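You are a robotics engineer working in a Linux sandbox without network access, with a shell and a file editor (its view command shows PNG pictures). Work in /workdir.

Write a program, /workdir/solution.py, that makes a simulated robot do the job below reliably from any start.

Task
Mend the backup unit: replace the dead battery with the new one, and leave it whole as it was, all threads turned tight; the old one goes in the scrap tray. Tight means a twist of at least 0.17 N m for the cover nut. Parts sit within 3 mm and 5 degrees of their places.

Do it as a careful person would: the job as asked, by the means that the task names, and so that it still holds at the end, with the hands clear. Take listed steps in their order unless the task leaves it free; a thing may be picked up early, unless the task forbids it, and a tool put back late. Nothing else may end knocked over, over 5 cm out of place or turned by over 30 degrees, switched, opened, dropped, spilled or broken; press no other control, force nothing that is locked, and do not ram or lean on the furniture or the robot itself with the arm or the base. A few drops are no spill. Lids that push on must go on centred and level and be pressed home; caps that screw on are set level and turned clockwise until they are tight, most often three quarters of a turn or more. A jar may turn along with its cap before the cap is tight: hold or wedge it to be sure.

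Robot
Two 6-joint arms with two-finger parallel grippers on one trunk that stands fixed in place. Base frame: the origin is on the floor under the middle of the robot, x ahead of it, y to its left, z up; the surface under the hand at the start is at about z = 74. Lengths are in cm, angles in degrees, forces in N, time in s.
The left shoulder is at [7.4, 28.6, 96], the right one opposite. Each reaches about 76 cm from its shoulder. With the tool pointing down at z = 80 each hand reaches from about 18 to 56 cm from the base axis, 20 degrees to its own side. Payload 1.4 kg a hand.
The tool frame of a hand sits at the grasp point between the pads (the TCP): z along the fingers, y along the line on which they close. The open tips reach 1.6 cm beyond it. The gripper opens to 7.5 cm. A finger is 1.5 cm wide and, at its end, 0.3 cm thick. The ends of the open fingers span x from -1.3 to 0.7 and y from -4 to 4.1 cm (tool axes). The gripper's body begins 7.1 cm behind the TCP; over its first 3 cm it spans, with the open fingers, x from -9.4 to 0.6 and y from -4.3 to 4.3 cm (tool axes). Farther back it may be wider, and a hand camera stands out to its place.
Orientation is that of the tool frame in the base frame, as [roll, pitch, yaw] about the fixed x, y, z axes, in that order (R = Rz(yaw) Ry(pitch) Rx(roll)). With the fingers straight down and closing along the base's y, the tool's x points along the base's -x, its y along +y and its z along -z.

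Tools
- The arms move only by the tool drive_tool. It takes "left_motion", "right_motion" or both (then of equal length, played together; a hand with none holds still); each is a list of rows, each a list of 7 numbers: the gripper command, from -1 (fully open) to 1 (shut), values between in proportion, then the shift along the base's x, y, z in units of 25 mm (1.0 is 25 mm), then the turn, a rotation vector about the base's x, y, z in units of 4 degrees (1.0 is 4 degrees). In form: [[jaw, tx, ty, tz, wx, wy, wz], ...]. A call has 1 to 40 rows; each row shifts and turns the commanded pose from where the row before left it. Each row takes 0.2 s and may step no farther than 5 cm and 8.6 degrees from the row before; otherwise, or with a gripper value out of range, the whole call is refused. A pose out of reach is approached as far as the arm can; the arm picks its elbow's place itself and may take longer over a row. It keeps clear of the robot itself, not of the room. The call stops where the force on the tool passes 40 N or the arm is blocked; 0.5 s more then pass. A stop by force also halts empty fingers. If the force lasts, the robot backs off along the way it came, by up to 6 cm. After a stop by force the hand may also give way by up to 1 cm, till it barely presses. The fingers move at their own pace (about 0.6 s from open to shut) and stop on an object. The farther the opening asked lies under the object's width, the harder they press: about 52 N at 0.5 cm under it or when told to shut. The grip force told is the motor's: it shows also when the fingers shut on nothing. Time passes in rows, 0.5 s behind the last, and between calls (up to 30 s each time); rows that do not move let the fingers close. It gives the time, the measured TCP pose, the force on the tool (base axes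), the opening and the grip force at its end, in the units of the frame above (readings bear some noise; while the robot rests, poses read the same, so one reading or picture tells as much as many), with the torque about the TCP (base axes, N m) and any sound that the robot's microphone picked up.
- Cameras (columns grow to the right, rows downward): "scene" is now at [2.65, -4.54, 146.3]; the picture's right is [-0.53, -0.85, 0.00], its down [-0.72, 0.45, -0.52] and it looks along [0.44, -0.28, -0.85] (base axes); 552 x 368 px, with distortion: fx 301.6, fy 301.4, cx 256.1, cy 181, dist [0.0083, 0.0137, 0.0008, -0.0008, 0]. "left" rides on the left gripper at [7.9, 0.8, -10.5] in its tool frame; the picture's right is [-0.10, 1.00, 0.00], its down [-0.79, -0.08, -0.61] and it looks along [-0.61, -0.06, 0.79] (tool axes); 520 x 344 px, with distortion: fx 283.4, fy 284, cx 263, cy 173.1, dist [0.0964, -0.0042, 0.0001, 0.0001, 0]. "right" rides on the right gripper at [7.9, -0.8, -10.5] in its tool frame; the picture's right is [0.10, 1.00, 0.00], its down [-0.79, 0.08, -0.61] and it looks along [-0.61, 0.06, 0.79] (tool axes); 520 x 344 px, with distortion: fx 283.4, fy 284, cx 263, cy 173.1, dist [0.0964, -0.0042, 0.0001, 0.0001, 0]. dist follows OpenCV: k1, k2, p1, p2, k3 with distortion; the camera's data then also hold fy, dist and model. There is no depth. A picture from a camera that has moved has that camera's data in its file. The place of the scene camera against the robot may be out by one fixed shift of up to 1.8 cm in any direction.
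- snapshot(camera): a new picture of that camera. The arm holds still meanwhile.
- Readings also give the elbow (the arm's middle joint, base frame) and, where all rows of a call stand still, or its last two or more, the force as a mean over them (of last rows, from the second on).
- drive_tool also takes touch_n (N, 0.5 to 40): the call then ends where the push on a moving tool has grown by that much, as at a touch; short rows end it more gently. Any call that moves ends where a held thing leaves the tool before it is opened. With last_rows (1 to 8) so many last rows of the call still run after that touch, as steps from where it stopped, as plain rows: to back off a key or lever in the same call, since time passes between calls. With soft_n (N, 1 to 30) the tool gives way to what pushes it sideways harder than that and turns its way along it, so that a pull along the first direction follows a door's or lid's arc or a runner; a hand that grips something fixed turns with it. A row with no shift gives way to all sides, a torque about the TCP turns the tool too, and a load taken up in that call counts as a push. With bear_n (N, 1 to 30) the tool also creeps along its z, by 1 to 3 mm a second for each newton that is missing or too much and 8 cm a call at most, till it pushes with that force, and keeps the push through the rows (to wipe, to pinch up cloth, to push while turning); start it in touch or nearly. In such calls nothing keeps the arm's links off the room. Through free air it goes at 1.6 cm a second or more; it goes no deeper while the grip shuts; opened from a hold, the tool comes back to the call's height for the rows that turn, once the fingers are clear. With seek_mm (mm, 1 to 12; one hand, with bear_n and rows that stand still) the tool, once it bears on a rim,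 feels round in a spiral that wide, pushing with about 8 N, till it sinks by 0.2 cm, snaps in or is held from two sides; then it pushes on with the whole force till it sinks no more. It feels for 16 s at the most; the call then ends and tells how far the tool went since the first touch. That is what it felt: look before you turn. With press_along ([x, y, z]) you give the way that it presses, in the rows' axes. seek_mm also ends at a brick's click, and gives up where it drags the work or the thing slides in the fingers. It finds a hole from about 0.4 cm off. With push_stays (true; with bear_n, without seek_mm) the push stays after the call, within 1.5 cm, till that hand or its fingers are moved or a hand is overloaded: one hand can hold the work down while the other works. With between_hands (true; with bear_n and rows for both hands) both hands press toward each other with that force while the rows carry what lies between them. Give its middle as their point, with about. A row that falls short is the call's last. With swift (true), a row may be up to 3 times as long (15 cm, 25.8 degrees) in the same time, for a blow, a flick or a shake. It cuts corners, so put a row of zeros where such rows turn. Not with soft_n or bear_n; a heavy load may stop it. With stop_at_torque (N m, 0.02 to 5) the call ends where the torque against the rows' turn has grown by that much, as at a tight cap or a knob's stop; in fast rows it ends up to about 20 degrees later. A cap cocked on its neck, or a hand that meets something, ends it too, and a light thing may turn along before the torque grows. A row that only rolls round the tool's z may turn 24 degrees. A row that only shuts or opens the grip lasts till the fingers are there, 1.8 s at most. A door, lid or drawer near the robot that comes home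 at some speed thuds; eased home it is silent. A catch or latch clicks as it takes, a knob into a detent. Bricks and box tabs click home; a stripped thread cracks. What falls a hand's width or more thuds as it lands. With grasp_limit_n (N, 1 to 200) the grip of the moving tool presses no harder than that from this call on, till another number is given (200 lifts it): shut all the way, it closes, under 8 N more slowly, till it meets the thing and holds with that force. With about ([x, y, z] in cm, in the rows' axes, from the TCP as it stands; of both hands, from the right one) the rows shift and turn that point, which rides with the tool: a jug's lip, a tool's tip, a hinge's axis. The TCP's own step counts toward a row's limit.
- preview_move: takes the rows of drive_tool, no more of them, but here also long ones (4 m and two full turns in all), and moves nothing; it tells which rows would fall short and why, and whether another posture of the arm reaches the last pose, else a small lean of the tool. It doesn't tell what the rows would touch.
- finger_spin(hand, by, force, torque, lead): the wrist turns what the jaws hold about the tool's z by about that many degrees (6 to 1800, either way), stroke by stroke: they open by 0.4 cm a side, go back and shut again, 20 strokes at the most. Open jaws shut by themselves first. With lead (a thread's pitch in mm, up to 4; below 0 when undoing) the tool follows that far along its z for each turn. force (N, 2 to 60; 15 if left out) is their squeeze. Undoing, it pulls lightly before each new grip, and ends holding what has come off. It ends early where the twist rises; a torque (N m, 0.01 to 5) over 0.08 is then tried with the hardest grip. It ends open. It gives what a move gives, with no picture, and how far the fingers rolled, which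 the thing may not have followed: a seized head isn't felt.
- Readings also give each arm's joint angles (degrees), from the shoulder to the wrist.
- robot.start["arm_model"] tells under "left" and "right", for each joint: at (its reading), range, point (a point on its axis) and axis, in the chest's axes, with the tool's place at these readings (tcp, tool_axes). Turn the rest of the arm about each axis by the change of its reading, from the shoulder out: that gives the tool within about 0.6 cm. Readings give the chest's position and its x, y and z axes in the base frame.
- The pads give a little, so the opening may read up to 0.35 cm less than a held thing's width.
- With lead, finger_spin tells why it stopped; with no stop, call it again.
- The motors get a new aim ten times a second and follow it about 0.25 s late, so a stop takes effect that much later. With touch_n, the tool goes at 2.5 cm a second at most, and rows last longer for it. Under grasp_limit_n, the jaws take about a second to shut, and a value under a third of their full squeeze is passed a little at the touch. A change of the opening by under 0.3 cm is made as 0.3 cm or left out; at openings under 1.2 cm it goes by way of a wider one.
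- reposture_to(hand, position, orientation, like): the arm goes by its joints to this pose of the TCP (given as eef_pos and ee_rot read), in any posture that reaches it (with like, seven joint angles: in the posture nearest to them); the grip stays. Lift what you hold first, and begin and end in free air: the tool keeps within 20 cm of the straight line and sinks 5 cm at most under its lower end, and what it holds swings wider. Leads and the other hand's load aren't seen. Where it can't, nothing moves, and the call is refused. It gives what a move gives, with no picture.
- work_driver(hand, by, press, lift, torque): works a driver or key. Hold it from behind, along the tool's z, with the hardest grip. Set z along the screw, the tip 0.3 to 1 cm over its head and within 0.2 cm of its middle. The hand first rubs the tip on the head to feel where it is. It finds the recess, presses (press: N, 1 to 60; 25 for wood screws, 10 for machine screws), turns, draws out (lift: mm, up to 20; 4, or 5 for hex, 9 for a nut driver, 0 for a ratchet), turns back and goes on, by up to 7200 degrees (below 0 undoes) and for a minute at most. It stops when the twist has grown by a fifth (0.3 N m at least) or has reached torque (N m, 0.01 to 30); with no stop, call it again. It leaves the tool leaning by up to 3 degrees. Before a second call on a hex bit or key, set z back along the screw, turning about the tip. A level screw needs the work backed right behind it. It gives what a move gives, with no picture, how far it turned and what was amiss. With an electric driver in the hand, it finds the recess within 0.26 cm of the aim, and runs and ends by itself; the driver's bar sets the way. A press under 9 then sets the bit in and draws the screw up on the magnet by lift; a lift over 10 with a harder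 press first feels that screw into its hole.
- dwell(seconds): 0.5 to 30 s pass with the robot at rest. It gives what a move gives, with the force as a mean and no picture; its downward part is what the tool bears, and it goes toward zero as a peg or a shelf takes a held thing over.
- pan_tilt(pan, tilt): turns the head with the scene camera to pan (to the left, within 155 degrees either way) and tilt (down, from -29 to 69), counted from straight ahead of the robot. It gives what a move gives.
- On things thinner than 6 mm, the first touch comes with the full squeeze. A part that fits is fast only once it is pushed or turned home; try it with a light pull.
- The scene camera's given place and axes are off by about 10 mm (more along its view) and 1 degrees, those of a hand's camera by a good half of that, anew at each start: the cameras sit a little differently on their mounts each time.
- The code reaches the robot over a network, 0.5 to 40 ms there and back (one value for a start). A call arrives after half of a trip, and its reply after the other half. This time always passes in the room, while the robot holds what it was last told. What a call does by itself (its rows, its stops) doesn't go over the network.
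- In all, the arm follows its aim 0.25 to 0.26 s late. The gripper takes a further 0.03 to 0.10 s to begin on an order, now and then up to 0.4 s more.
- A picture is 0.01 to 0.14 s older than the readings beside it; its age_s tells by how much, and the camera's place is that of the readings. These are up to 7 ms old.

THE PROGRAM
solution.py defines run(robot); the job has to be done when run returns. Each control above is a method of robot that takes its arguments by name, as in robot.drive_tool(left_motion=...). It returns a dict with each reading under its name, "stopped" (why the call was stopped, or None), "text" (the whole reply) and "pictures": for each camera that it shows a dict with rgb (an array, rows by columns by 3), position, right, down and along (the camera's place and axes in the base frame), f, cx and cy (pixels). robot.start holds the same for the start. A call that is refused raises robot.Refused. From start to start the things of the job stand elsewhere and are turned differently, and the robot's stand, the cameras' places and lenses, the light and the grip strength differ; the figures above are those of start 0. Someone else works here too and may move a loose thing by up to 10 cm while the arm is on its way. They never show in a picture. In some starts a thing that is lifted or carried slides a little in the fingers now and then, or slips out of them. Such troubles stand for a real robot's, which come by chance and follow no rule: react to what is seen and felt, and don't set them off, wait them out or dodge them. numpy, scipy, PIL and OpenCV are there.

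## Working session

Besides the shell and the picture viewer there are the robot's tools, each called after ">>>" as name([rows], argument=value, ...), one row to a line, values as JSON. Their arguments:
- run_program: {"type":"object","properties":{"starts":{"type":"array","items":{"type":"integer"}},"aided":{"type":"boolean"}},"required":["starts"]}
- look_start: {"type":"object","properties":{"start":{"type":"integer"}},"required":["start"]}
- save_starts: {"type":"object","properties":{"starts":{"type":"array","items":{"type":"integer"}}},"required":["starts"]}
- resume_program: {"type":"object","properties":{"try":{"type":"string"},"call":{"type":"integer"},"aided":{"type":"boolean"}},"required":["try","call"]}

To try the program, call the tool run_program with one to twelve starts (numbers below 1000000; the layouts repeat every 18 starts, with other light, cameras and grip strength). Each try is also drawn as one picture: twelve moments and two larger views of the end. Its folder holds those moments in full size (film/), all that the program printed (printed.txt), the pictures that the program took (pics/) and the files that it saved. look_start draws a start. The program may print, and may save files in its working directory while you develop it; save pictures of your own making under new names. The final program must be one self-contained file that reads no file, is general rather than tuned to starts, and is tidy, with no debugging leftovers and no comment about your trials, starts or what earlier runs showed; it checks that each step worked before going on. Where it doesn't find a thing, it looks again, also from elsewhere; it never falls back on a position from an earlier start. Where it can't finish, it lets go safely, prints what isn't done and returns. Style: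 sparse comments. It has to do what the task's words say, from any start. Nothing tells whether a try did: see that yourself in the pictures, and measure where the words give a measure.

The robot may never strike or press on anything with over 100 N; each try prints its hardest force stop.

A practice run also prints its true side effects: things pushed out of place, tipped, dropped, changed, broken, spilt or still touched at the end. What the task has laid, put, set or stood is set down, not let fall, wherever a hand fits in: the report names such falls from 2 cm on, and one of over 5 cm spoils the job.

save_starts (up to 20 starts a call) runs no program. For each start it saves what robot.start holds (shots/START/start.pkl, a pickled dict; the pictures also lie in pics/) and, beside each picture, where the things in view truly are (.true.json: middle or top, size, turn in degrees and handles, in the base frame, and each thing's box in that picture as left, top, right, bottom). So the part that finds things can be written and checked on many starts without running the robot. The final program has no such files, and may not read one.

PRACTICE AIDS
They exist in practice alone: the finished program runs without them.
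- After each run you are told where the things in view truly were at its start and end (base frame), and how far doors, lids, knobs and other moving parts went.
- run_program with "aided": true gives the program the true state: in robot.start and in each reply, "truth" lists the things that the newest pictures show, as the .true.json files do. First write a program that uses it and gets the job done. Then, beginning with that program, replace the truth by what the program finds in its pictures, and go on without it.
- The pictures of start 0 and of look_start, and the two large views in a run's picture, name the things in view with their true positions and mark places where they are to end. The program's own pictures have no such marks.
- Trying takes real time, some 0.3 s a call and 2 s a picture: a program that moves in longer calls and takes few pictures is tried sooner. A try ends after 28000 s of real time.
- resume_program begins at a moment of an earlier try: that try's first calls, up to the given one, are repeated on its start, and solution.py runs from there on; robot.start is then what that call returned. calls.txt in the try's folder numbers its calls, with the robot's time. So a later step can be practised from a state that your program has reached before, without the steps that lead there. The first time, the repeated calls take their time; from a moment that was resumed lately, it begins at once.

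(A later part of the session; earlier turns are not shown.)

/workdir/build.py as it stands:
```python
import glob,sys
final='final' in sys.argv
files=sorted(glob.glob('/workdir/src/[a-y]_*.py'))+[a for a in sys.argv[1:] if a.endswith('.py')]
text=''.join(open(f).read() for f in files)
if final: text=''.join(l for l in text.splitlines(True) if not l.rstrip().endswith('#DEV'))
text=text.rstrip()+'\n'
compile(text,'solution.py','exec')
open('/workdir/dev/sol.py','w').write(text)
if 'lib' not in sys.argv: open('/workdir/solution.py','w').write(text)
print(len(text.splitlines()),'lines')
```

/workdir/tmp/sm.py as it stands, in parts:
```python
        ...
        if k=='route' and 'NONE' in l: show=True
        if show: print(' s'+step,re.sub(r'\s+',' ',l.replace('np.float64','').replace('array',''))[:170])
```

>>> run_program(starts=[100,101,102,103,104,105,106,107,108,109,110,111])

```text
start 100: the program ran to its end; ended at 1119 s after 617 calls; force stops 0; side effects: none; picture: runs/040_start100/film.png
truly, at the start (base frame, cm): backup unit case middle [53.8, 20.4, 78.9], turned -148.0 degrees; new battery middle [59.6, 0.3, 76.8], turned -72.0 degrees; backup unit cover middle [53.8, 20.4, 81.5], turned -148.0 degrees; cover nut middle [58.3, 26.8, 83.6], turned -148.0 degrees; cover nut middle [46.1, 19.2, 83.6], turned -148.0 degrees; scrap tray top [42.3, -15.9, 74.4], turned -84.0 degrees; scrap tray middle [42.3, -15.9, 75.7], turned -84.0 degrees
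truly, at the end (base frame, cm): backup unit case middle [53.8, 20.4, 78.9], turned -148.0 degrees; backup unit cover middle [53.6, 20.5, 81.5], turned -148.0 degrees; cover nut middle [58.2, 26.9, 83.6], turned -161.0 degrees; cover nut middle [46.0, 19.2, 83.6], turned -77.0 degrees; dead battery middle [42.0, -15.8, 77.2], turned 166.0 degrees; folded orange t-shirt middle [50.7, -42.7, 76.9], turned -89.0 degrees; folded orange t-shirt middle [52.5, -43.4, 74.9], turned -91.0 degrees
The battery is replaced and the unit is closed.

start 101: the program ran to its end; ended at 1053 s after 581 calls; force stops 0; side effects: none; picture: runs/040_start101/film.png
truly, at the start (base frame, cm): backup unit case middle [42.2, 29.3, 78.9], turned -112.0 degrees; new battery middle [54.7, -5.0, 76.8], turned 151.0 degrees; backup unit cover middle [42.2, 29.3, 81.5], turned -112.0 degrees; cover nut middle [42.0, 37.1, 83.6], turned -112.0 degrees; cover nut middle [36.6, 23.8, 83.6], turned -112.0 degrees; scrap tray top [47.3, -23.1, 74.4], turned -67.0 degrees; scrap tray middle [47.3, -23.1, 75.7], turned -67.0 degrees; screen cloth middle [48.2, 65.2, 74.3], its own corners [[38.7, 54.5, 74.3], [58.4, 55.6, 74.3], [57.3, 75.4, 74.3], [37.6, 74.3, 74.3]], 100% lying open
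truly, at the end (base frame, cm): backup unit case middle [42.2, 29.3, 78.9], turned -112.0 degrees; backup unit cover middle [42.0, 29.3, 81.5], turned -112.0 degrees; cover nut middle [42.0, 37.1, 83.6], turned -103.0 degrees; cover nut middle [36.6, 23.8, 83.6], turned -58.0 degrees; dead battery middle [46.3, -23.4, 77.2], turned -157.0 degrees; folded orange t-shirt middle [45.7, -52.7, 76.9], turned -89.0 degrees; folded orange t-shirt middle [47.5, -53.4, 74.9], turned -91.0 degrees; screen cloth middle [48.2, 65.2, 74.3], its own corners [[38.7, 54.5, 74.3], [58.4, 55.6, 74.3], [57.3, 75.4, 74.3], [37.6, 74.3, 74.3]], 100% lying open
The battery is replaced and the unit is closed.

start 102: the program ran to its end; ended at 1168 s after 665 calls; force stops 0; side effects: none; picture: runs/040_start102/film.png
truly, at the start (base frame, cm): backup unit case middle [48.0, 23.2, 78.9], turned -36.0 degrees; new battery middle [59.6, -4.9, 76.8], turned -94.0 degrees; backup unit cover middle [48.0, 23.2, 81.5], turned -36.0 degrees; cover nut middle [40.3, 25.0, 83.6], turned -36.0 degrees; cover nut middle [52.0, 16.5, 83.6], turned -36.0 degrees; scrap tray top [50.7, -20.4, 74.4], turned -96.0 degrees; scrap tray middle [50.7, -20.4, 75.7], turned -96.0 degrees
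truly, at the end (base frame, cm): backup unit case middle [48.0, 23.2, 78.9], turned -36.0 degrees; backup unit cover middle [48.0, 23.2, 81.5], turned -36.0 degrees; cover nut middle [40.3, 24.9, 83.6], turned -98.0 degrees; cover nut middle [51.9, 16.4, 83.6], turned -155.0 degrees; dead battery middle [50.2, -20.4, 77.2], turned -6.0 degrees; folded orange t-shirt middle [50.7, -47.7, 76.9], turned -89.0 degrees; folded orange t-shirt middle [52.5, -48.4, 74.9], turned -91.0 degrees
The battery is replaced and the unit is closed.

start 103: the program ran to its end; ended at 1076 s after 601 calls; force stops 0; side effects: none; picture: runs/040_start103/film.png
truly, at the start (base frame, cm): backup unit case middle [50.9, 18.8, 78.9], turned -74.0 degrees; new battery middle [68.5, 0.2, 76.8], turned -119.0 degrees; backup unit cover middle [50.9, 18.8, 81.5], turned -74.0 degrees; cover nut middle [45.9, 24.8, 83.6], turned -74.0 degrees; cover nut middle [49.9, 11.0, 83.6], turned -74.0 degrees; scrap tray top [60.0, -21.7, 74.4], turned -92.0 degrees; scrap tray middle [60.0, -21.7, 75.7], turned -92.0 degrees
truly, at the end (base frame, cm): backup unit case middle [50.8, 18.7, 78.9], turned -74.0 degrees; backup unit cover middle [50.7, 18.8, 81.5], turned -74.0 degrees; cover nut middle [45.8, 24.8, 83.6], turned -14.0 degrees; cover nut middle [49.9, 11.0, 83.6], turned -178.0 degrees; dead battery middle [60.0, -21.7, 77.2], turned 178.0 degrees; scrap tray top [60.0, -21.7, 74.4], turned -92.0 degrees
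The battery is replaced and the unit is closed.

start 104: the program ran to its end; ended at 273 s after 172 calls; force stops 92, the hardest at 60 N; side effects: white table is still touched; picture: runs/040_start104/film.png
truly, at the start (base frame, cm): backup unit case middle [55.3, 17.8, 78.9], turned -112.0 degrees; new battery middle [73.0, -1.5, 76.8], turned -92.0 degrees; backup unit cover middle [55.3, 17.8, 81.5], turned -112.0 degrees; cover nut middle [55.1, 25.6, 83.6], turned -112.0 degrees; cover nut middle [49.7, 12.3, 83.6], turned -112.0 degrees; scrap tray top [63.1, -17.1, 74.4], turned -88.0 degrees
truly, at the end (base frame, cm): backup unit case middle [55.3, 17.8, 78.9], turned -112.0 degrees; new battery middle [72.8, 6.4, 76.8], turned -101.0 degrees; backup unit cover middle [55.3, 17.8, 81.5], turned -112.0 degrees; cover nut middle [55.1, 25.6, 83.6], turned -112.0 degrees; cover nut middle [49.7, 12.3, 83.6], turned -112.0 degrees; scrap tray middle [63.1, -17.1, 75.7], turned -88.0 degrees; backup unit leaflet middle [100.5, 17.3, 87.3], turned -90.0 degrees; folded orange t-shirt middle [65.7, -42.7, 76.9], turned -89.0 degrees; folded orange t-shirt middle [67.5, -43.4, 74.9], turned -91.0 degrees
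Stopped: the right arm is held up. Not done: bring the new battery within reach; take off the left nut; take off the right nut; take off the cover; take off the clamp bar; take off the contact bridge; put the dead battery in the scrap tray; fit the new battery; fit the contact bridge; fit the clamp bar; fit the cover; tighten the left nut; tighten the right nut; clear the hands.

start 105: the program ran to its end; ended at 1126 s after 617 calls; force stops 1, the hardest at 40 N; side effects: none; picture: runs/040_start105/film.png
truly, at the start (base frame, cm): backup unit case middle [46.5, 18.6, 78.9], turned -97.0 degrees; new battery middle [69.4, 9.7, 76.8], turned -44.0 degrees; backup unit cover middle [46.5, 18.6, 81.5], turned -97.0 degrees; cover nut middle [44.3, 26.1, 83.6], turned -97.0 degrees; cover nut middle [42.5, 11.8, 83.6], turned -97.0 degrees; scrap tray top [66.8, -13.0, 74.4], turned -50.0 degrees; backup unit leaflet middle [72.6, 36.3, 87.3], turned -42.0 degrees
truly, at the end (base frame, cm): backup unit case middle [46.6, 18.5, 78.9], turned -97.0 degrees; backup unit cover middle [46.5, 18.6, 81.5], turned -97.0 degrees; cover nut middle [44.4, 26.1, 83.6], turned -154.0 degrees; cover nut middle [42.6, 11.8, 83.6], turned 94.0 degrees; dead battery middle [66.5, -13.3, 77.2], turned -150.0 degrees; scrap tray top [66.8, -13.0, 74.4], turned -50.0 degrees
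The battery is replaced and the unit is closed.

start 106: the program ran to its end; ended at 1024 s after 537 calls; force stops 0; side effects: none; picture: runs/040_start106/film.png
truly, at the start (base frame, cm): backup unit case middle [48.7, 30.8, 78.9], turned -122.0 degrees; new battery middle [63.7, -7.1, 76.8], turned -77.0 degrees; backup unit cover middle [48.7, 30.8, 81.5], turned -122.0 degrees; cover nut middle [49.9, 38.5, 83.6], turned -122.0 degrees; cover nut middle [42.2, 26.4, 83.6], turned -122.0 degrees; scrap tray top [47.1, -17.4, 74.4], turned -99.0 degrees; scrap tray middle [47.1, -17.4, 75.7], turned -99.0 degrees
truly, at the end (base frame, cm): backup unit case middle [48.6, 30.9, 78.9], turned -123.0 degrees; backup unit cover middle [48.5, 30.8, 81.5], turned -122.0 degrees; cover nut middle [49.9, 38.6, 83.6], turned -64.0 degrees; cover nut middle [42.1, 26.5, 83.6], turned -114.0 degrees; dead battery middle [46.9, -17.2, 77.2], turned 151.0 degrees
The battery is replaced and the unit is closed.

start 107: the program ran to its end; ended at 1130 s after 605 calls; force stops 0; side effects: none; picture: runs/040_start107/film.png
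truly, at the start (base frame, cm): backup unit case middle [52.5, 19.7, 78.9], turned -72.0 degrees; new battery middle [71.9, -8.2, 76.8], turned 147.0 degrees; backup unit cover middle [52.5, 19.7, 81.5], turned -72.0 degrees; cover nut middle [47.3, 25.6, 83.6], turned -72.0 degrees; cover nut middle [51.7, 11.9, 83.6], turned -72.0 degrees; scrap tray top [53.6, -26.1, 74.4], turned -88.0 degrees; scrap tray middle [53.6, -26.1, 75.7], turned -88.0 degrees
truly, at the end (base frame, cm): backup unit case middle [52.4, 19.7, 78.9], turned -73.0 degrees; backup unit cover middle [52.2, 19.8, 81.5], turned -73.0 degrees; cover nut middle [47.3, 25.7, 83.6], turned 2.0 degrees; cover nut middle [51.5, 11.9, 83.6], turned -75.0 degrees; dead battery middle [53.0, -25.9, 77.2], turned 2.0 degrees
The battery is replaced and the unit is closed.

start 108: the program ran to its end; ended at 1214 s after 724 calls; force stops 0; side effects: none; picture: runs/040_start108/film.png
truly, at the start (base frame, cm): backup unit case middle [49.4, -6.7, 78.9], turned -157.0 degrees; new battery middle [31.5, -49.3, 76.8], turned 148.0 degrees; backup unit cover middle [49.4, -6.7, 81.5], turned -157.0 degrees; cover nut middle [54.8, -1.0, 83.6], turned -157.0 degrees; cover nut middle [41.6, -6.6, 83.6], turned -157.0 degrees; scrap tray middle [14.4, -50.8, 75.7], turned -140.0 degrees; backup unit leaflet middle [47.0, -58.8, 87.3], turned -135.0 degrees
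truly, at the end (base frame, cm): backup unit case middle [49.4, -6.6, 78.9], turned -157.0 degrees; new battery middle [48.5, -4.7, 77.6], turned -157.0 degrees; clamp bar middle [48.1, -3.8, 81.2], turned -156.0 degrees; backup unit cover middle [49.2, -6.6, 81.5], turned -157.0 degrees; contact bridge middle [49.8, -7.6, 80.3], turned -157.0 degrees; cover nut middle [54.8, -1.0, 83.6], turned -145.0 degrees; cover nut middle [41.5, -6.6, 83.6], turned -52.0 degrees; dead battery middle [14.3, -50.3, 77.2], turned 130.0 degrees; scrap tray middle [14.4, -50.8, 75.7], turned -140.0 degrees; backup unit leaflet middle [47.0, -58.8, 87.3], turned -135.0 degrees; folded orange t-shirt middle [-4.9, -69.6, 76.9], turned -134.0 degrees; folded orange t-shirt middle [-4.1, -71.3, 74.9], turned -136.0 degrees
The battery is replaced and the unit is closed.

start 109: the program ran to its end; ended at 1088 s after 588 calls; force stops 0; side effects: none; picture: runs/040_start109/film.png
truly, at the start (base frame, cm): backup unit case middle [49.9, 37.2, 78.9], turned -91.0 degrees; new battery middle [58.3, 1.0, 76.8], turned -102.0 degrees; backup unit cover middle [49.9, 37.2, 81.5], turned -91.0 degrees; cover nut middle [46.7, 30.0, 83.6], turned -91.0 degrees; scrap tray top [50.8, -18.9, 74.4], turned -72.0 degrees; scrap tray middle [50.8, -18.9, 75.7], turned -72.0 degrees
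truly, at the end (base frame, cm): backup unit case middle [50.0, 37.2, 78.9], turned -91.0 degrees; backup unit cover middle [49.9, 37.2, 81.5], turned -91.0 degrees; cover nut middle [47.0, 44.4, 83.6], turned -47.0 degrees; cover nut middle [46.8, 30.0, 83.6], turned -116.0 degrees; dead battery middle [50.1, -19.0, 77.2], turned 19.0 degrees; folded orange t-shirt middle [50.7, -47.7, 76.9], turned -89.0 degrees; folded orange t-shirt middle [52.5, -48.4, 74.9], turned -91.0 degrees
The battery is replaced and the unit is closed.

start 110: the program ran to its end; ended at 1038 s after 581 calls; force stops 0; side effects: none; picture: runs/040_start110/film.png
truly, at the start (base frame, cm): backup unit case middle [50.8, 20.7, 78.9], turned -62.0 degrees; new battery middle [56.7, 1.4, 76.8], turned -100.0 degrees; backup unit cover middle [50.8, 20.7, 81.5], turned -62.0 degrees; cover nut middle [44.6, 25.6, 83.6], turned -62.0 degrees; cover nut middle [51.5, 12.9, 83.6], turned -62.0 degrees; scrap tray top [41.3, -10.6, 74.4], turned -83.0 degrees; scrap tray middle [41.3, -10.6, 75.7], turned -83.0 degrees
truly, at the end (base frame, cm): backup unit case middle [50.8, 20.7, 78.9], turned -62.0 degrees; backup unit cover middle [50.7, 20.7, 81.5], turned -62.0 degrees; cover nut middle [44.7, 25.7, 83.6], turned 3.0 degrees; cover nut middle [51.4, 12.9, 83.6], turned -67.0 degrees; dead battery middle [40.7, -9.6, 77.2], turned 7.0 degrees; folded orange t-shirt middle [50.7, -42.7, 76.9], turned -89.0 degrees; folded orange t-shirt middle [52.5, -43.4, 74.9], turned -91.0 degrees
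The battery is replaced and the unit is closed.

start 111: the program ran to its end; ended at 1253 s after 691 calls; force stops 0; side effects: none; picture: runs/040_start111/film.png
truly, at the start (base frame, cm): backup unit case middle [52.1, 17.9, 78.9], turned -73.0 degrees; new battery middle [70.9, -13.6, 76.8], turned -85.0 degrees; backup unit cover middle [52.1, 17.9, 81.5], turned -73.0 degrees; cover nut middle [47.0, 23.8, 83.6], turned -73.0 degrees; cover nut middle [51.3, 10.1, 83.6], turned -73.0 degrees; scrap tray top [50.9, -23.6, 74.4], turned -93.0 degrees; scrap tray middle [50.9, -23.6, 75.7], turned -93.0 degrees
truly, at the end (base frame, cm): backup unit case middle [52.1, 17.9, 78.9], turned -73.0 degrees; backup unit cover middle [52.0, 17.9, 81.5], turned -73.0 degrees; cover nut middle [47.0, 23.9, 83.6], turned 6.0 degrees; cover nut middle [51.2, 10.1, 83.6], turned 69.0 degrees; dead battery middle [50.4, -23.7, 77.2], turned -2.0 degrees; scrap tray top [50.9, -23.6, 74.4], turned -93.0 degrees
The battery is replaced and the unit is closed.
```

View /workdir/runs/040_start104/film.png

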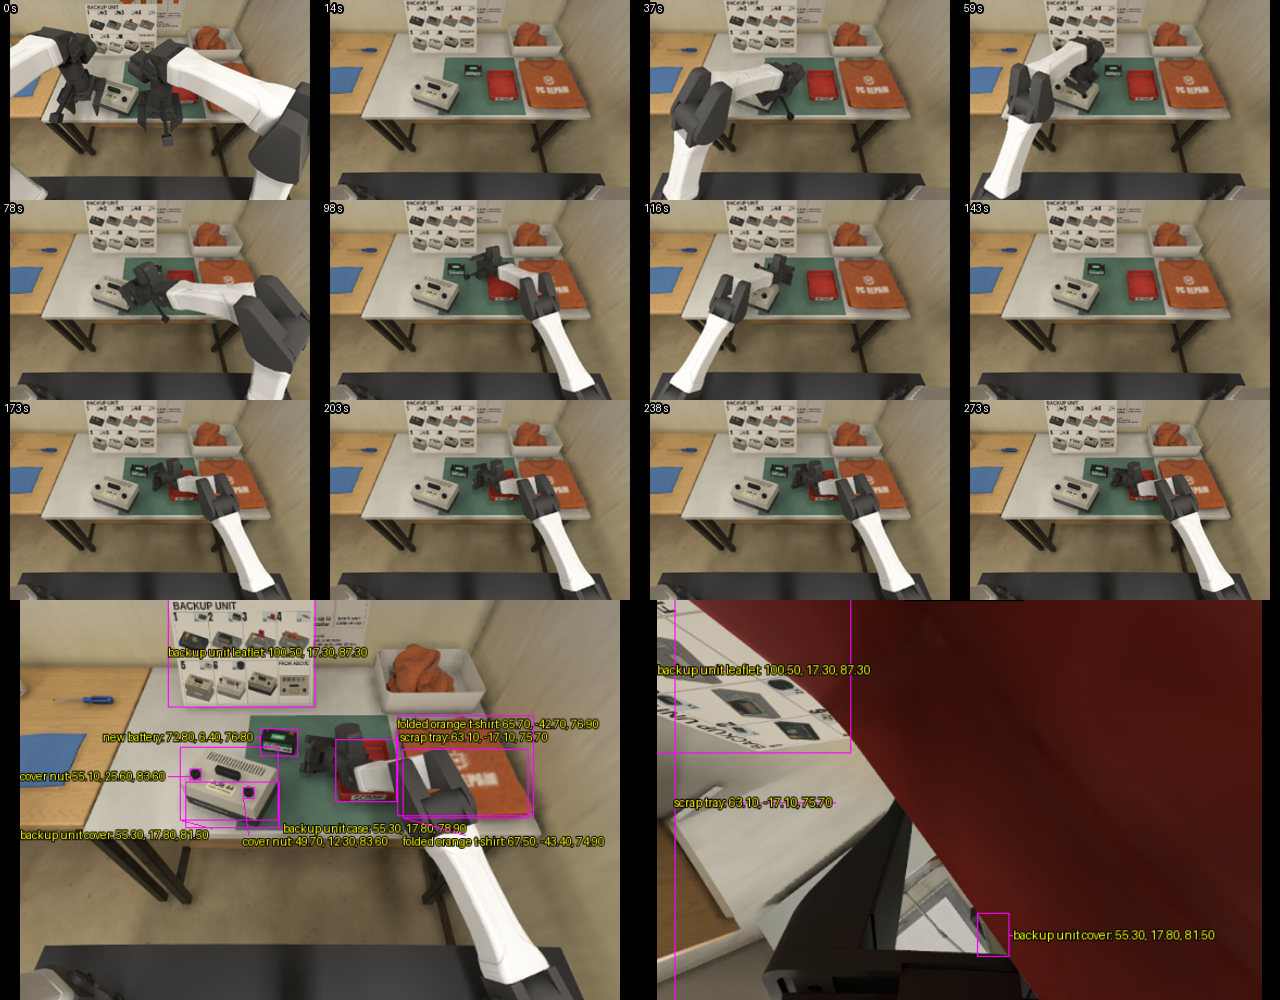

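```bash
cd /workdir; ls runs/040_start104 runs/040_start104/pics | head -50; sed -n 44,90p runs/040_start104/calls.txt | cut -c1-230; grep -n -i "stop" runs/040_start105/calls.txt | cut -c1-250 | head
```

```text
runs/040_start104:
calls.txt
film
film.png
pics
printed.txt
solution.py

runs/040_start104/pics:
000_left.json
000_left.png
000_right.json
000_right.png
000_scene.json
000_scene.png
002_scene.json
002_scene.png
004_left.json
004_left.png
009_left.json
009_left.png
012_right.json
012_right.png
017_right.json
017_right.png
019_scene.json
019_scene.png
022_left.json
022_left.png
024_left.json
024_left.png
027_left.json
027_left.png
030_left.json
030_left.png
033_left.json
033_left.png
035_left.json
035_left.png
038_left.json
038_left.png
043_right.json
043_right.png
045_right.json
045_right.png
048_right.json
048_right.png
050_right.json
050_right.png
052_right.json
44 86.8 s snapshot
45 89.1 s drive_tool
46 89.1 s snapshot
47 92.1 s drive_tool
48 96.1 s drive_tool
49 96.1 s snapshot
50 98.4 s drive_tool
51 103.8 s drive_tool
52 108.3 s drive_tool
53 108.3 s snapshot
54 110.4 s drive_tool
55 114.4 s drive_tool
56 114.4 s snapshot
57 116.2 s drive_tool
58 117.0 s drive_tool
59 117.7 s drive_tool
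60 118.5 s drive_tool
61 120.0 s drive_tool
62 125.8 s drive_tool
63 126.9 s drive_tool
64 129.0 s drive_tool
65 130.0 s drive_tool
66 135.3 s drive_tool
67 135.4 s snapshot
68 137.8 s drive_tool
69 143.2 s drive_tool
70 151.6 s drive_tool
71 151.6 s snapshot
72 153.6 s drive_tool
73 156.3 s drive_tool
74 163.8 s drive_tool
75 164.6 s drive_tool
76 166.1 s drive_tool
77 167.0 s drive_tool
78 168.2 s drive_tool
79 169.3 s drive_tool
80 170.4 s drive_tool
81 171.5 s drive_tool
82 172.6 s drive_tool
83 173.7 s drive_tool
84 175.0 s drive_tool
85 176.3 s drive_tool
86 177.6 s drive_tool
87 178.8 s drive_tool
88 180.1 s drive_tool
89 181.3 s drive_tool
90 182.6 s drive_tool
```

```bash
cd /workdir && python build.py
```

```text
2040 lines
```

>>> run_program(starts=[104,105], aided=true)

```text
start 104: the program ran to its end; ended at 1201 s after 701 calls; force stops 0; side effects: none; picture: runs/041_start104/film.png
truly, at the start (base frame, cm): backup unit case middle [55.3, 17.8, 78.9], turned -112.0 degrees; new battery middle [73.0, -1.5, 76.8], turned -92.0 degrees; backup unit cover middle [55.3, 17.8, 81.5], turned -112.0 degrees; cover nut middle [55.1, 25.6, 83.6], turned -112.0 degrees; cover nut middle [49.7, 12.3, 83.6], turned -112.0 degrees; scrap tray top [63.1, -17.1, 74.4], turned -88.0 degrees
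truly, at the end (base frame, cm): backup unit case middle [55.2, 17.7, 78.9], turned -111.0 degrees; backup unit cover middle [55.1, 17.7, 81.5], turned -111.0 degrees; cover nut middle [55.0, 25.6, 83.6], turned 157.0 degrees; cover nut middle [49.7, 12.2, 83.6], turned -143.0 degrees; dead battery middle [61.2, -16.4, 77.2], turned 151.0 degrees; scrap tray top [63.1, -17.1, 74.4], turned -88.0 degrees
The battery is replaced and the unit is closed.

start 105: the program ran to its end; ended at 677 s after 345 calls; force stops 0; side effects: none; picture: runs/041_start105/film.png
truly, at the start (base frame, cm): backup unit case middle [46.5, 18.6, 78.9], turned -97.0 degrees; new battery middle [69.4, 9.7, 76.8], turned -44.0 degrees; backup unit cover middle [46.5, 18.6, 81.5], turned -97.0 degrees; cover nut middle [44.3, 26.1, 83.6], turned -97.0 degrees; cover nut middle [42.5, 11.8, 83.6], turned -97.0 degrees; scrap tray top [66.8, -13.0, 74.4], turned -50.0 degrees; backup unit leaflet middle [72.6, 36.3, 87.3], turned -42.0 degrees
truly, at the end (base frame, cm): backup unit case middle [46.5, 18.5, 78.9], turned -97.0 degrees; new battery middle [44.3, 18.9, 77.6], turned -97.0 degrees; clamp bar middle [30.1, 31.2, 75.2], turned -61.0 degrees; backup unit cover middle [66.0, 8.6, 77.5], turned -15.0 degrees; contact bridge middle [48.0, -0.4, 75.0], turned -45.0 degrees; cover nut middle [46.2, 35.6, 74.8], turned 6.0 degrees; cover nut middle [31.4, 18.0, 74.8], turned -130.0 degrees; dead battery middle [66.6, -13.2, 77.2], turned -140.0 degrees; scrap tray top [66.8, -13.0, 74.4], turned -50.0 degrees; screen cloth middle [9.2, 59.0, 74.3], its own corners [[10.1, 44.7, 74.3], [23.2, 59.4, 74.3], [8.4, 72.7, 74.3], [-4.7, 57.9, 74.3]],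 100% lying open; screwdriver middle [29.3, 74.2, 75.1], turned -135.0 degrees
Stopped: the contact bridge is not where it was. Not done: fit the contact bridge; fit the clamp bar; fit the cover; tighten the left nut; tighten the right nut; clear the hands.
```

```bash
cd /workdir && python tmp/sm.py 041_ | head -60; grep -n "STEP 9" runs/041_start105/log.txt; sed -n '/STEP 9/,$p' runs/041_start105/log.txt | sed 's/np.float64//g; s/  */ /g; s/array//g' | cut -c1-190 | head -50
```

```text
## 041_start104
 s1 46 86 route new battery NONE
 s1 46 86 route new battery NONE
 s1 46 86 push right [70.02 -5.08 78.27] [66.48 -4.4 78.27] [ 29. 76. 52. -1. 106. -78.] expect [71.08 -0.87] -110.61
 s1 51 95 pushed [-0.35 -0.17 -0.31 -0.32 0.82 -0.63] [-5.7 -3.3 10.1]
 s1 52 99 pushed [ 0.19 -0.69 -0.29 0.21 -0.11 -0.85] [7.2 2.3 2.8]
 s1 57 107 pushed to [71.84 -1.5 ] -106.22
 s1 57 107 route new battery NONE
 s1 57 107 route new battery NONE
 s1 57 107 push right [67.47 -4.91 78.27] [63.89 -4.52 78.27] [ 31. 72. 59. -3. 112. -73.] expect [69.16 -1.77] -123.60
 s1 62 116 pushed [-0.23 -0.07 -0.27 -0.51 0.7 -0.04] [-4.8 -2.9 10.6]
 s1 63 120 pushed [ 0.29 -0.39 -0.28 0.33 0.18 0.04] [7.5 2.4 3.7]
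 s1 68 128 pushed to [70.15 -2.08] -119.26
 s3 265 479 route right nut NONE
 s8 367 628 gauge new battery fit 0.41 97 in tool [ 0.01 -0.02 -0.01 -0.22 0.02 0.07] width 4.28 [30.26 24.05 24.05]
 s9 397 668 rubbed [-0.01 -0.07 0.22 0.14 0.2 -0.11] [ 0. 0.1 -2. ]
 s10 426 706 TROUBLE in fit the clamp bar does not go home
 s10 434 718 TROUBLE the clamp bar is not fitted
 s10 455 748 seat clamp bar 0.81 [-0. 0.06 -0.03 3.09 -0.39 -0.41]
 s12 579 974 do 2085.89 True False [-0.06 0.06 0.16 0.21 0.07 0. ] [ 3.3 -0.5 2.8] [ 0.08 -0.06 -0.04] 2.14
 s12 588 986 wrench 15 12.70 [0.18 0.04 0.51] 2.14
 s13 610 1013 rubbed [ 0.08 0. 0.49 -0.13 -0.37 0.18] [ 0.9 -0.5 -0.7]
 s13 682 1172 do 2153.52 True False [ 0.15 0.01 -0.03 -0. -0.39 0. ] [ 4.9 -0.7 1. ] [-0.12 0.3 -0.21] 2.14
 s13 696 1192 wrench 30 27.23 [-0.02 -0.18 0.41] 2.14
## 041_start105
 s1 50 102 see new battery 0.40 fit 0.26 160 like 0.69 [0.42 0.51 0.52 0.19 0.09 1.07] err [ 0.89 -0.4 0.52 1.13]
 s1 50 102 see new battery 1.50 fit 0.12 170 like 0.66 [ 0.36 0.99 -0.04 0.11 -0.06 3.56] err [ 0.83 0.08 -0.04 3.62]
 s1 50 102 TROUBLE the new battery is not where it was
 s1 53 108 spot new battery 0.76 (([69.72, 9.36, 73.7 ]), (-44.0)) err [ 0.33 -0.34 -0.3 -0.17]
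 s3 144 294 see backup unit 0.40 fit 0.88 165 like 0.49 [ 0.04 -0. 0.01 0.12 -0.05 0. ] err [-0.27 -0.84 0.06 0.11]
 s6 258 502 see contact bridge 0.40 fit 0.90 102 like 0.40 [ 0.2 -0.18 0.31 0.05 -0.14 0.48] err [-0.03 -0.98 0.2 0.48]
 s7 266 522 gauge dead battery fit 0.58 60 in tool [-0.56 -0.01 -0.27 0.12 1.63 -0.37] width 4.28 [32.5 16.01 27.06]
 s8 287 560 gauge new battery fit 0.48 193 in tool [ 0. -0.01 0. 0. -0.2 -0.04] width 4.28 [67.63 58.82 58.67]
 s8 289 562 gauge new battery fit 0.50 190 in tool [ 0.08 -0.01 -0.1 -0.04 0.47 -0.24] width 4.28 [67.76 62.44 62.31]
 s9 304 584 see contact bridge 0.40 fit 0.91 106 like 0.36 [ 0.04 0.06 0.27 0.08 -0.18 0. ] err [ 0.01 -0.91 0.16 0.49]
 s9 304 584 see contact bridge 1.50 fit 0.91 107 like 0.37 [ 0.04 0.07 0.29 0.26 -0.41 -0.02] err [ 0.01 -0.91 0.16 0.47]
 s9 304 584 TROUBLE the contact bridge is not where it was
 s9 307 590 spot contact bridge 0.40 (([49.5 , 0.8 , 74.29]), (-42.0)) err [-0. -0.62 0.15 3.32]
 s9 309 596 spot contact bridge 0.51 (([49.66, 0.35, 74.06]), (-45.0)) err [-0.02 -0.9 -0.1 -0.11]
 s9 312 602 see contact bridge 0.40 fit 0.91 107 like 0.37 [-0.05 0.03 0.28 0.05 -0.23 0.41] err [-0.05 -0.9 0.16 0.3 ]
 s9 312 602 see contact bridge 1.50 fit 0.92 106 like 0.37 [-0.04 0.03 0.3 0.26 -0.42 0.41] err [-0.05 -0.9 0.17 0.3 ]
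 s9 312 602 TROUBLE the contact bridge is not where it was
 s9 315 608 spot contact bridge 0.40 (([49.51, 0.8 , 74.26]), (-42.0)) err [ 0.02 -0.62 0.11 3.46]
 s9 317 613 spot contact bridge 0.50 (([49.7 , 0.35, 74.06]), (-45.0)) err [ 0.01 -0.91 -0.1 -0.14]
 s9 320 619 see contact bridge 0.40 fit 0.90 104 like 0.38 [-0.03 0. 0.31 0.03 -0.21 0.54] err [ 0.01 -0.93 0.2 0.4 ]
 s9 320 619 see contact bridge 1.50 fit 0.90 105 like 0.38 [-0.04 0. 0.33 0.21 -0.26 0.66] err [-0. -0.94 0.21 0.53]
 s9 320 619 TROUBLE the contact bridge is not where it was
 s9 323 625 spot contact bridge 0.40 (([49.53, 0.79, 74.24]), (-42.0)) err [ 0.03 -0.63 0.1 3.38]
 s9 325 631 spot contact bridge 0.51 (([49.69, 0.37, 74.04]), (-45.0)) err [ 0.01 -0.89 -0.12 -0.01]
 s9 328 637 see contact bridge 0.40 fit 0.90 107 like 0.37 [-0.07 0.03 0.26 0.06 -0.2 0.28] err [-0.04 -0.88 0.15 0.27]
 s9 328 637 see contact bridge 1.50 fit 0.89 108 like 0.37 [-0.07 0.03 0.28 0.27 -0.33 0.36] err [-0.04 -0.88 0.16 0.35]
 s9 328 637 TROUBLE the contact bridge is not where it was
 s9 331 643 spot contact bridge 0.40 (([49.53, 0.79, 74.24]), (-42.0)) err [ 0.03 -0.63 0.09 3.35]
 s9 333 649 spot contact bridge 0.51 (([49.63, 0.38, 74.09]), (-45.0)) err [-0.05 -0.89 -0.07 0.02]
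 s9 336 654 see contact bridge 0.40 fit 0.89 110 like 0.37 [-0.01 -0.03 0.25 0.07 -0.22 0.24] err [-0.04 -0.93 0.13 0.26]
 s9 336 654 see contact bridge 1.50 fit 0.89 109 like 0.37 [-0.01 -0.03 0.26 0.2 -0.42 0.19] err [-0.04 -0.93 0.14 0.21]
 s9 336 654 TROUBLE the contact bridge is not where it was
 s9 339 660 spot contact bridge 0.40 (([49.52, 0.79, 74.27]), (-42.0)) err [ 0.02 -0.62 0.13 3.4 ]
 s9 341 666 spot contact bridge 0.51 (([49.69, 0.37, 74.11]), (-45.0)) err [ 0.01 -0.89 -0.05 0.02]
 s9 344 672 see contact bridge 0.40 fit 0.90 106 like 0.37 [-0.07 0.04 0.27 0.1 -0.2 0.35] err [-0.04 -0.88 0.15 0.38]
269:301 576 === STEP 9 fit the contact bridge cpu 40
301 576 === STEP 9 fit the contact bridge cpu 40
301 576 route contact bridge l x0.0 yaw90 lean8 ->(49,17,-97) c2.1
303 584 travel left 4 2 [ 45. 63. 49. 69. 130. 91.] miss [-0.03 -0.25 0.4 -0.2 0.07 -0.02]
304 584 snap 52 left
304 584 see contact bridge 0.40 fit 0.91 106 like 0.36 [ 0.04 0.06 0.27 0.08 -0.18 0. ] err [ 0.01 -0.91 0.16 0.49]
304 584 see contact bridge 1.50 fit 0.91 107 like 0.37 [ 0.04 0.07 0.29 0.26 -0.41 -0.02] err [ 0.01 -0.91 0.16 0.47]
304 584 TROUBLE the contact bridge is not where it was
305 589 travel left 1 0 [-55. -5. 92. 75. 90. 0.] miss [ 0.02 0.17 -0.3 0.33 -0.27 0.17]
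307 590 snap 53 scene
307 590 spot contact bridge 0.40 (([49.5 , 0.8 , 74.29]), (-42.0)) err [-0. -0.62 0.15 3.32]
308 596 travel left 0 0 [36. 35. 67. 69. 91. 6.] miss [-0.12 0.07 0.22 -0.5 0.27 -0.11]
309 596 snap 54 left
309 596 spot contact bridge 0.51 (([49.66, 0.35, 74.06]), (-45.0)) err [-0.02 -0.9 -0.1 -0.11]
309 596 route contact bridge l x0.0 yaw90 lean8 ->(49,17,-97) c2.1
311 602 travel left 0 1 [ 45. 62. 50. 68. 130. 90.] miss [-0.12 -0.55 1.45 -1.21 -0.01 -0.45]
312 602 snap 55 left
312 602 see contact bridge 0.40 fit 0.91 107 like 0.37 [-0.05 0.03 0.28 0.05 -0.23 0.41] err [-0.05 -0.9 0.16 0.3 ]
312 602 see contact bridge 1.50 fit 0.92 106 like 0.37 [-0.04 0.03 0.3 0.26 -0.42 0.41] err [-0.05 -0.9 0.17 0.3 ]
312 602 TROUBLE the contact bridge is not where it was
313 607 travel left 1 0 [-55. -5. 92. 75. 90. 0.] miss [-0.06 0.33 -0.36 0.26 -0.09 -0.06]
315 608 snap 56 scene
315 608 spot contact bridge 0.40 (([49.51, 0.8 , 74.26]), (-42.0)) err [ 0.02 -0.62 0.11 3.46]
316 613 travel left 0 0 [36. 35. 67. 69. 91. 6.] miss [-0.08 -0.09 -0.05 -0.21 0.2 0.14]
317 613 snap 57 left
317 613 spot contact bridge 0.50 (([49.7 , 0.35, 74.06]), (-45.0)) err [ 0.01 -0.91 -0.1 -0.14]
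317 613 route contact bridge l x0.0 yaw90 lean8 ->(49,17,-97) c2.1
319 619 travel left 0 1 [ 45. 62. 50. 68. 130. 90.] miss [-0.16 -0.21 0.17 -0.46 -0.09 -0.1 ]
320 619 snap 58 left
320 619 see contact bridge 0.40 fit 0.90 104 like 0.38 [-0.03 0. 0.31 0.03 -0.21 0.54] err [ 0.01 -0.93 0.2 0.4 ]
320 619 see contact bridge 1.50 fit 0.90 105 like 0.38 [-0.04 0. 0.33 0.21 -0.26 0.66] err [-0. -0.94 0.21 0.53]
320 619 TROUBLE the contact bridge is not where it was
321 624 travel left 1 0 [-55. -5. 92. 75. 90. 0.] miss [-0.09 0.23 -0.35 0.26 0.1 -0.17]
323 625 snap 59 scene
323 625 spot contact bridge 0.40 (([49.53, 0.79, 74.24]), (-42.0)) err [ 0.03 -0.63 0.1 3.38]
324 631 travel left 0 0 [36. 35. 66. 69. 91. 6.] miss [-0.16 0.3 -0.2 0.18 0.23 0.07]
325 631 snap 60 left
325 631 spot contact bridge 0.51 (([49.69, 0.37, 74.04]), (-45.0)) err [ 0.01 -0.89 -0.12 -0.01]
325 631 route contact bridge l x0.0 yaw90 lean8 ->(49,17,-97) c2.1
327 637 travel left 0 1 [ 45. 62. 50. 68. 130. 90.] miss [-0.1 -0.37 1.07 -0.88 -0.11 -0.47]
328 637 snap 61 left
328 637 see contact bridge 0.40 fit 0.90 107 like 0.37 [-0.07 0.03 0.26 0.06 -0.2 0.28] err [-0.04 -0.88 0.15 0.27]
328 637 see contact bridge 1.50 fit 0.89 108 like 0.37 [-0.07 0.03 0.28 0.27 -0.33 0.36] err [-0.04 -0.88 0.16 0.35]
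328 637 TROUBLE the contact bridge is not where it was
329 642 travel left 1 0 [-55. -5. 92. 75. 90. 0.] miss [ 0.17 0.28 -0.35 0.26 0.22 0. ]
331 643 snap 62 scene
331 643 spot contact bridge 0.40 (([49.53, 0.79, 74.24]), (-42.0)) err [ 0.03 -0.63 0.09 3.35]
332 649 travel left 0 0 [36. 35. 66. 69. 91. 5.] miss [-0.16 -0.24 0.83 -0.32 0.34 0.18]
333 649 snap 63 left
333 649 spot contact bridge 0.51 (([49.63, 0.38, 74.09]), (-45.0)) err [-0.05 -0.89 -0.07 0.02]
333 649 route contact bridge l x0.0 yaw90 lean8 ->(49,17,-97) c2.1
```

```bash
cd /workdir && ls runs/040_start104/pics | tail -14; cat runs/040_start104/pics/071_right.json | head -c 900; echo; cat tmp/mv.py
```

```text
055_right.json
055_right.png
057_right.json
057_right.png
061_right.json
061_right.png
067_left.json
067_left.png
071_left.json
071_left.png
085_left.json
085_left.png
091_right.json
091_right.png

import sys,glob; sys.path.insert(0,'/workdir/dev')
from sol import *
def many(f):
    o=[]; f=open(f,'rb')
    while True:
        try: o.append(pickle.load(f))
        except EOFError: return o
def snap(a):
    r,s,i=map(int,a.split(':')); e=pickle.load(open(f'/workdir/runs/{r:03d}_start{s}/snap{i:03d}.pkl','rb'))
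    v=View(e['pic']); v.camera=e['camera']; v.hidden=np.unpackbits(e['hidden'])[:v.hidden.size].reshape(v.hidden.shape)>0; v.e=e
    m=f'/workdir/runs/{r:03d}_start{s}/marks{i:03d}.pkl'
    if os.path.exists(m): v.marks=pickle.load(open(m,'rb'))
    return v
def image(v,sc=1,flip=True,label='',gam=.7):
    im=(255*(v.picture['rgb'][:,:,::-1]/255.)**gam).astype('u1'); im=cv2.resize(im,None,fx=sc,fy=sc,interpolation=cv2.INTER_CUBIC)
    for uv,g in getattr(v,'marks',[]):
        for p,k in zip(uv,g): cv2.circle(im,tuple(np.round((p+.5)*sc-.5).astype(int)),1 if sc>1.4 else 0,(0,255,0) if k else (0,0,255),-1)
    if flip and v.e['cam']!='scene': im=im[::-1,::-1]
    im=np.ascontiguousarray(cv2.resize(im,(int(520*sc),int(344*sc)))); cv2.putText(im,label,(5,16),0,.5,(0,255,255),1); return im
def sheet(ims,cols):
    while len(ims)%cols: ims.append(ims[0]*0)
    cv2.imwrite('/workdir/tmp/a.png',np.vstack([np.hstack(ims[i:i+cols]) for i in range(0,len(ims),cols)]))
if __name__=='__main__':
    sheet([image(snap(a),float(sys.argv[2]),label=a) for a in sys.argv[3:]],int(sys.argv[1]))cat: runs/040_start104/pics/071_right.json: No such file or directory
```

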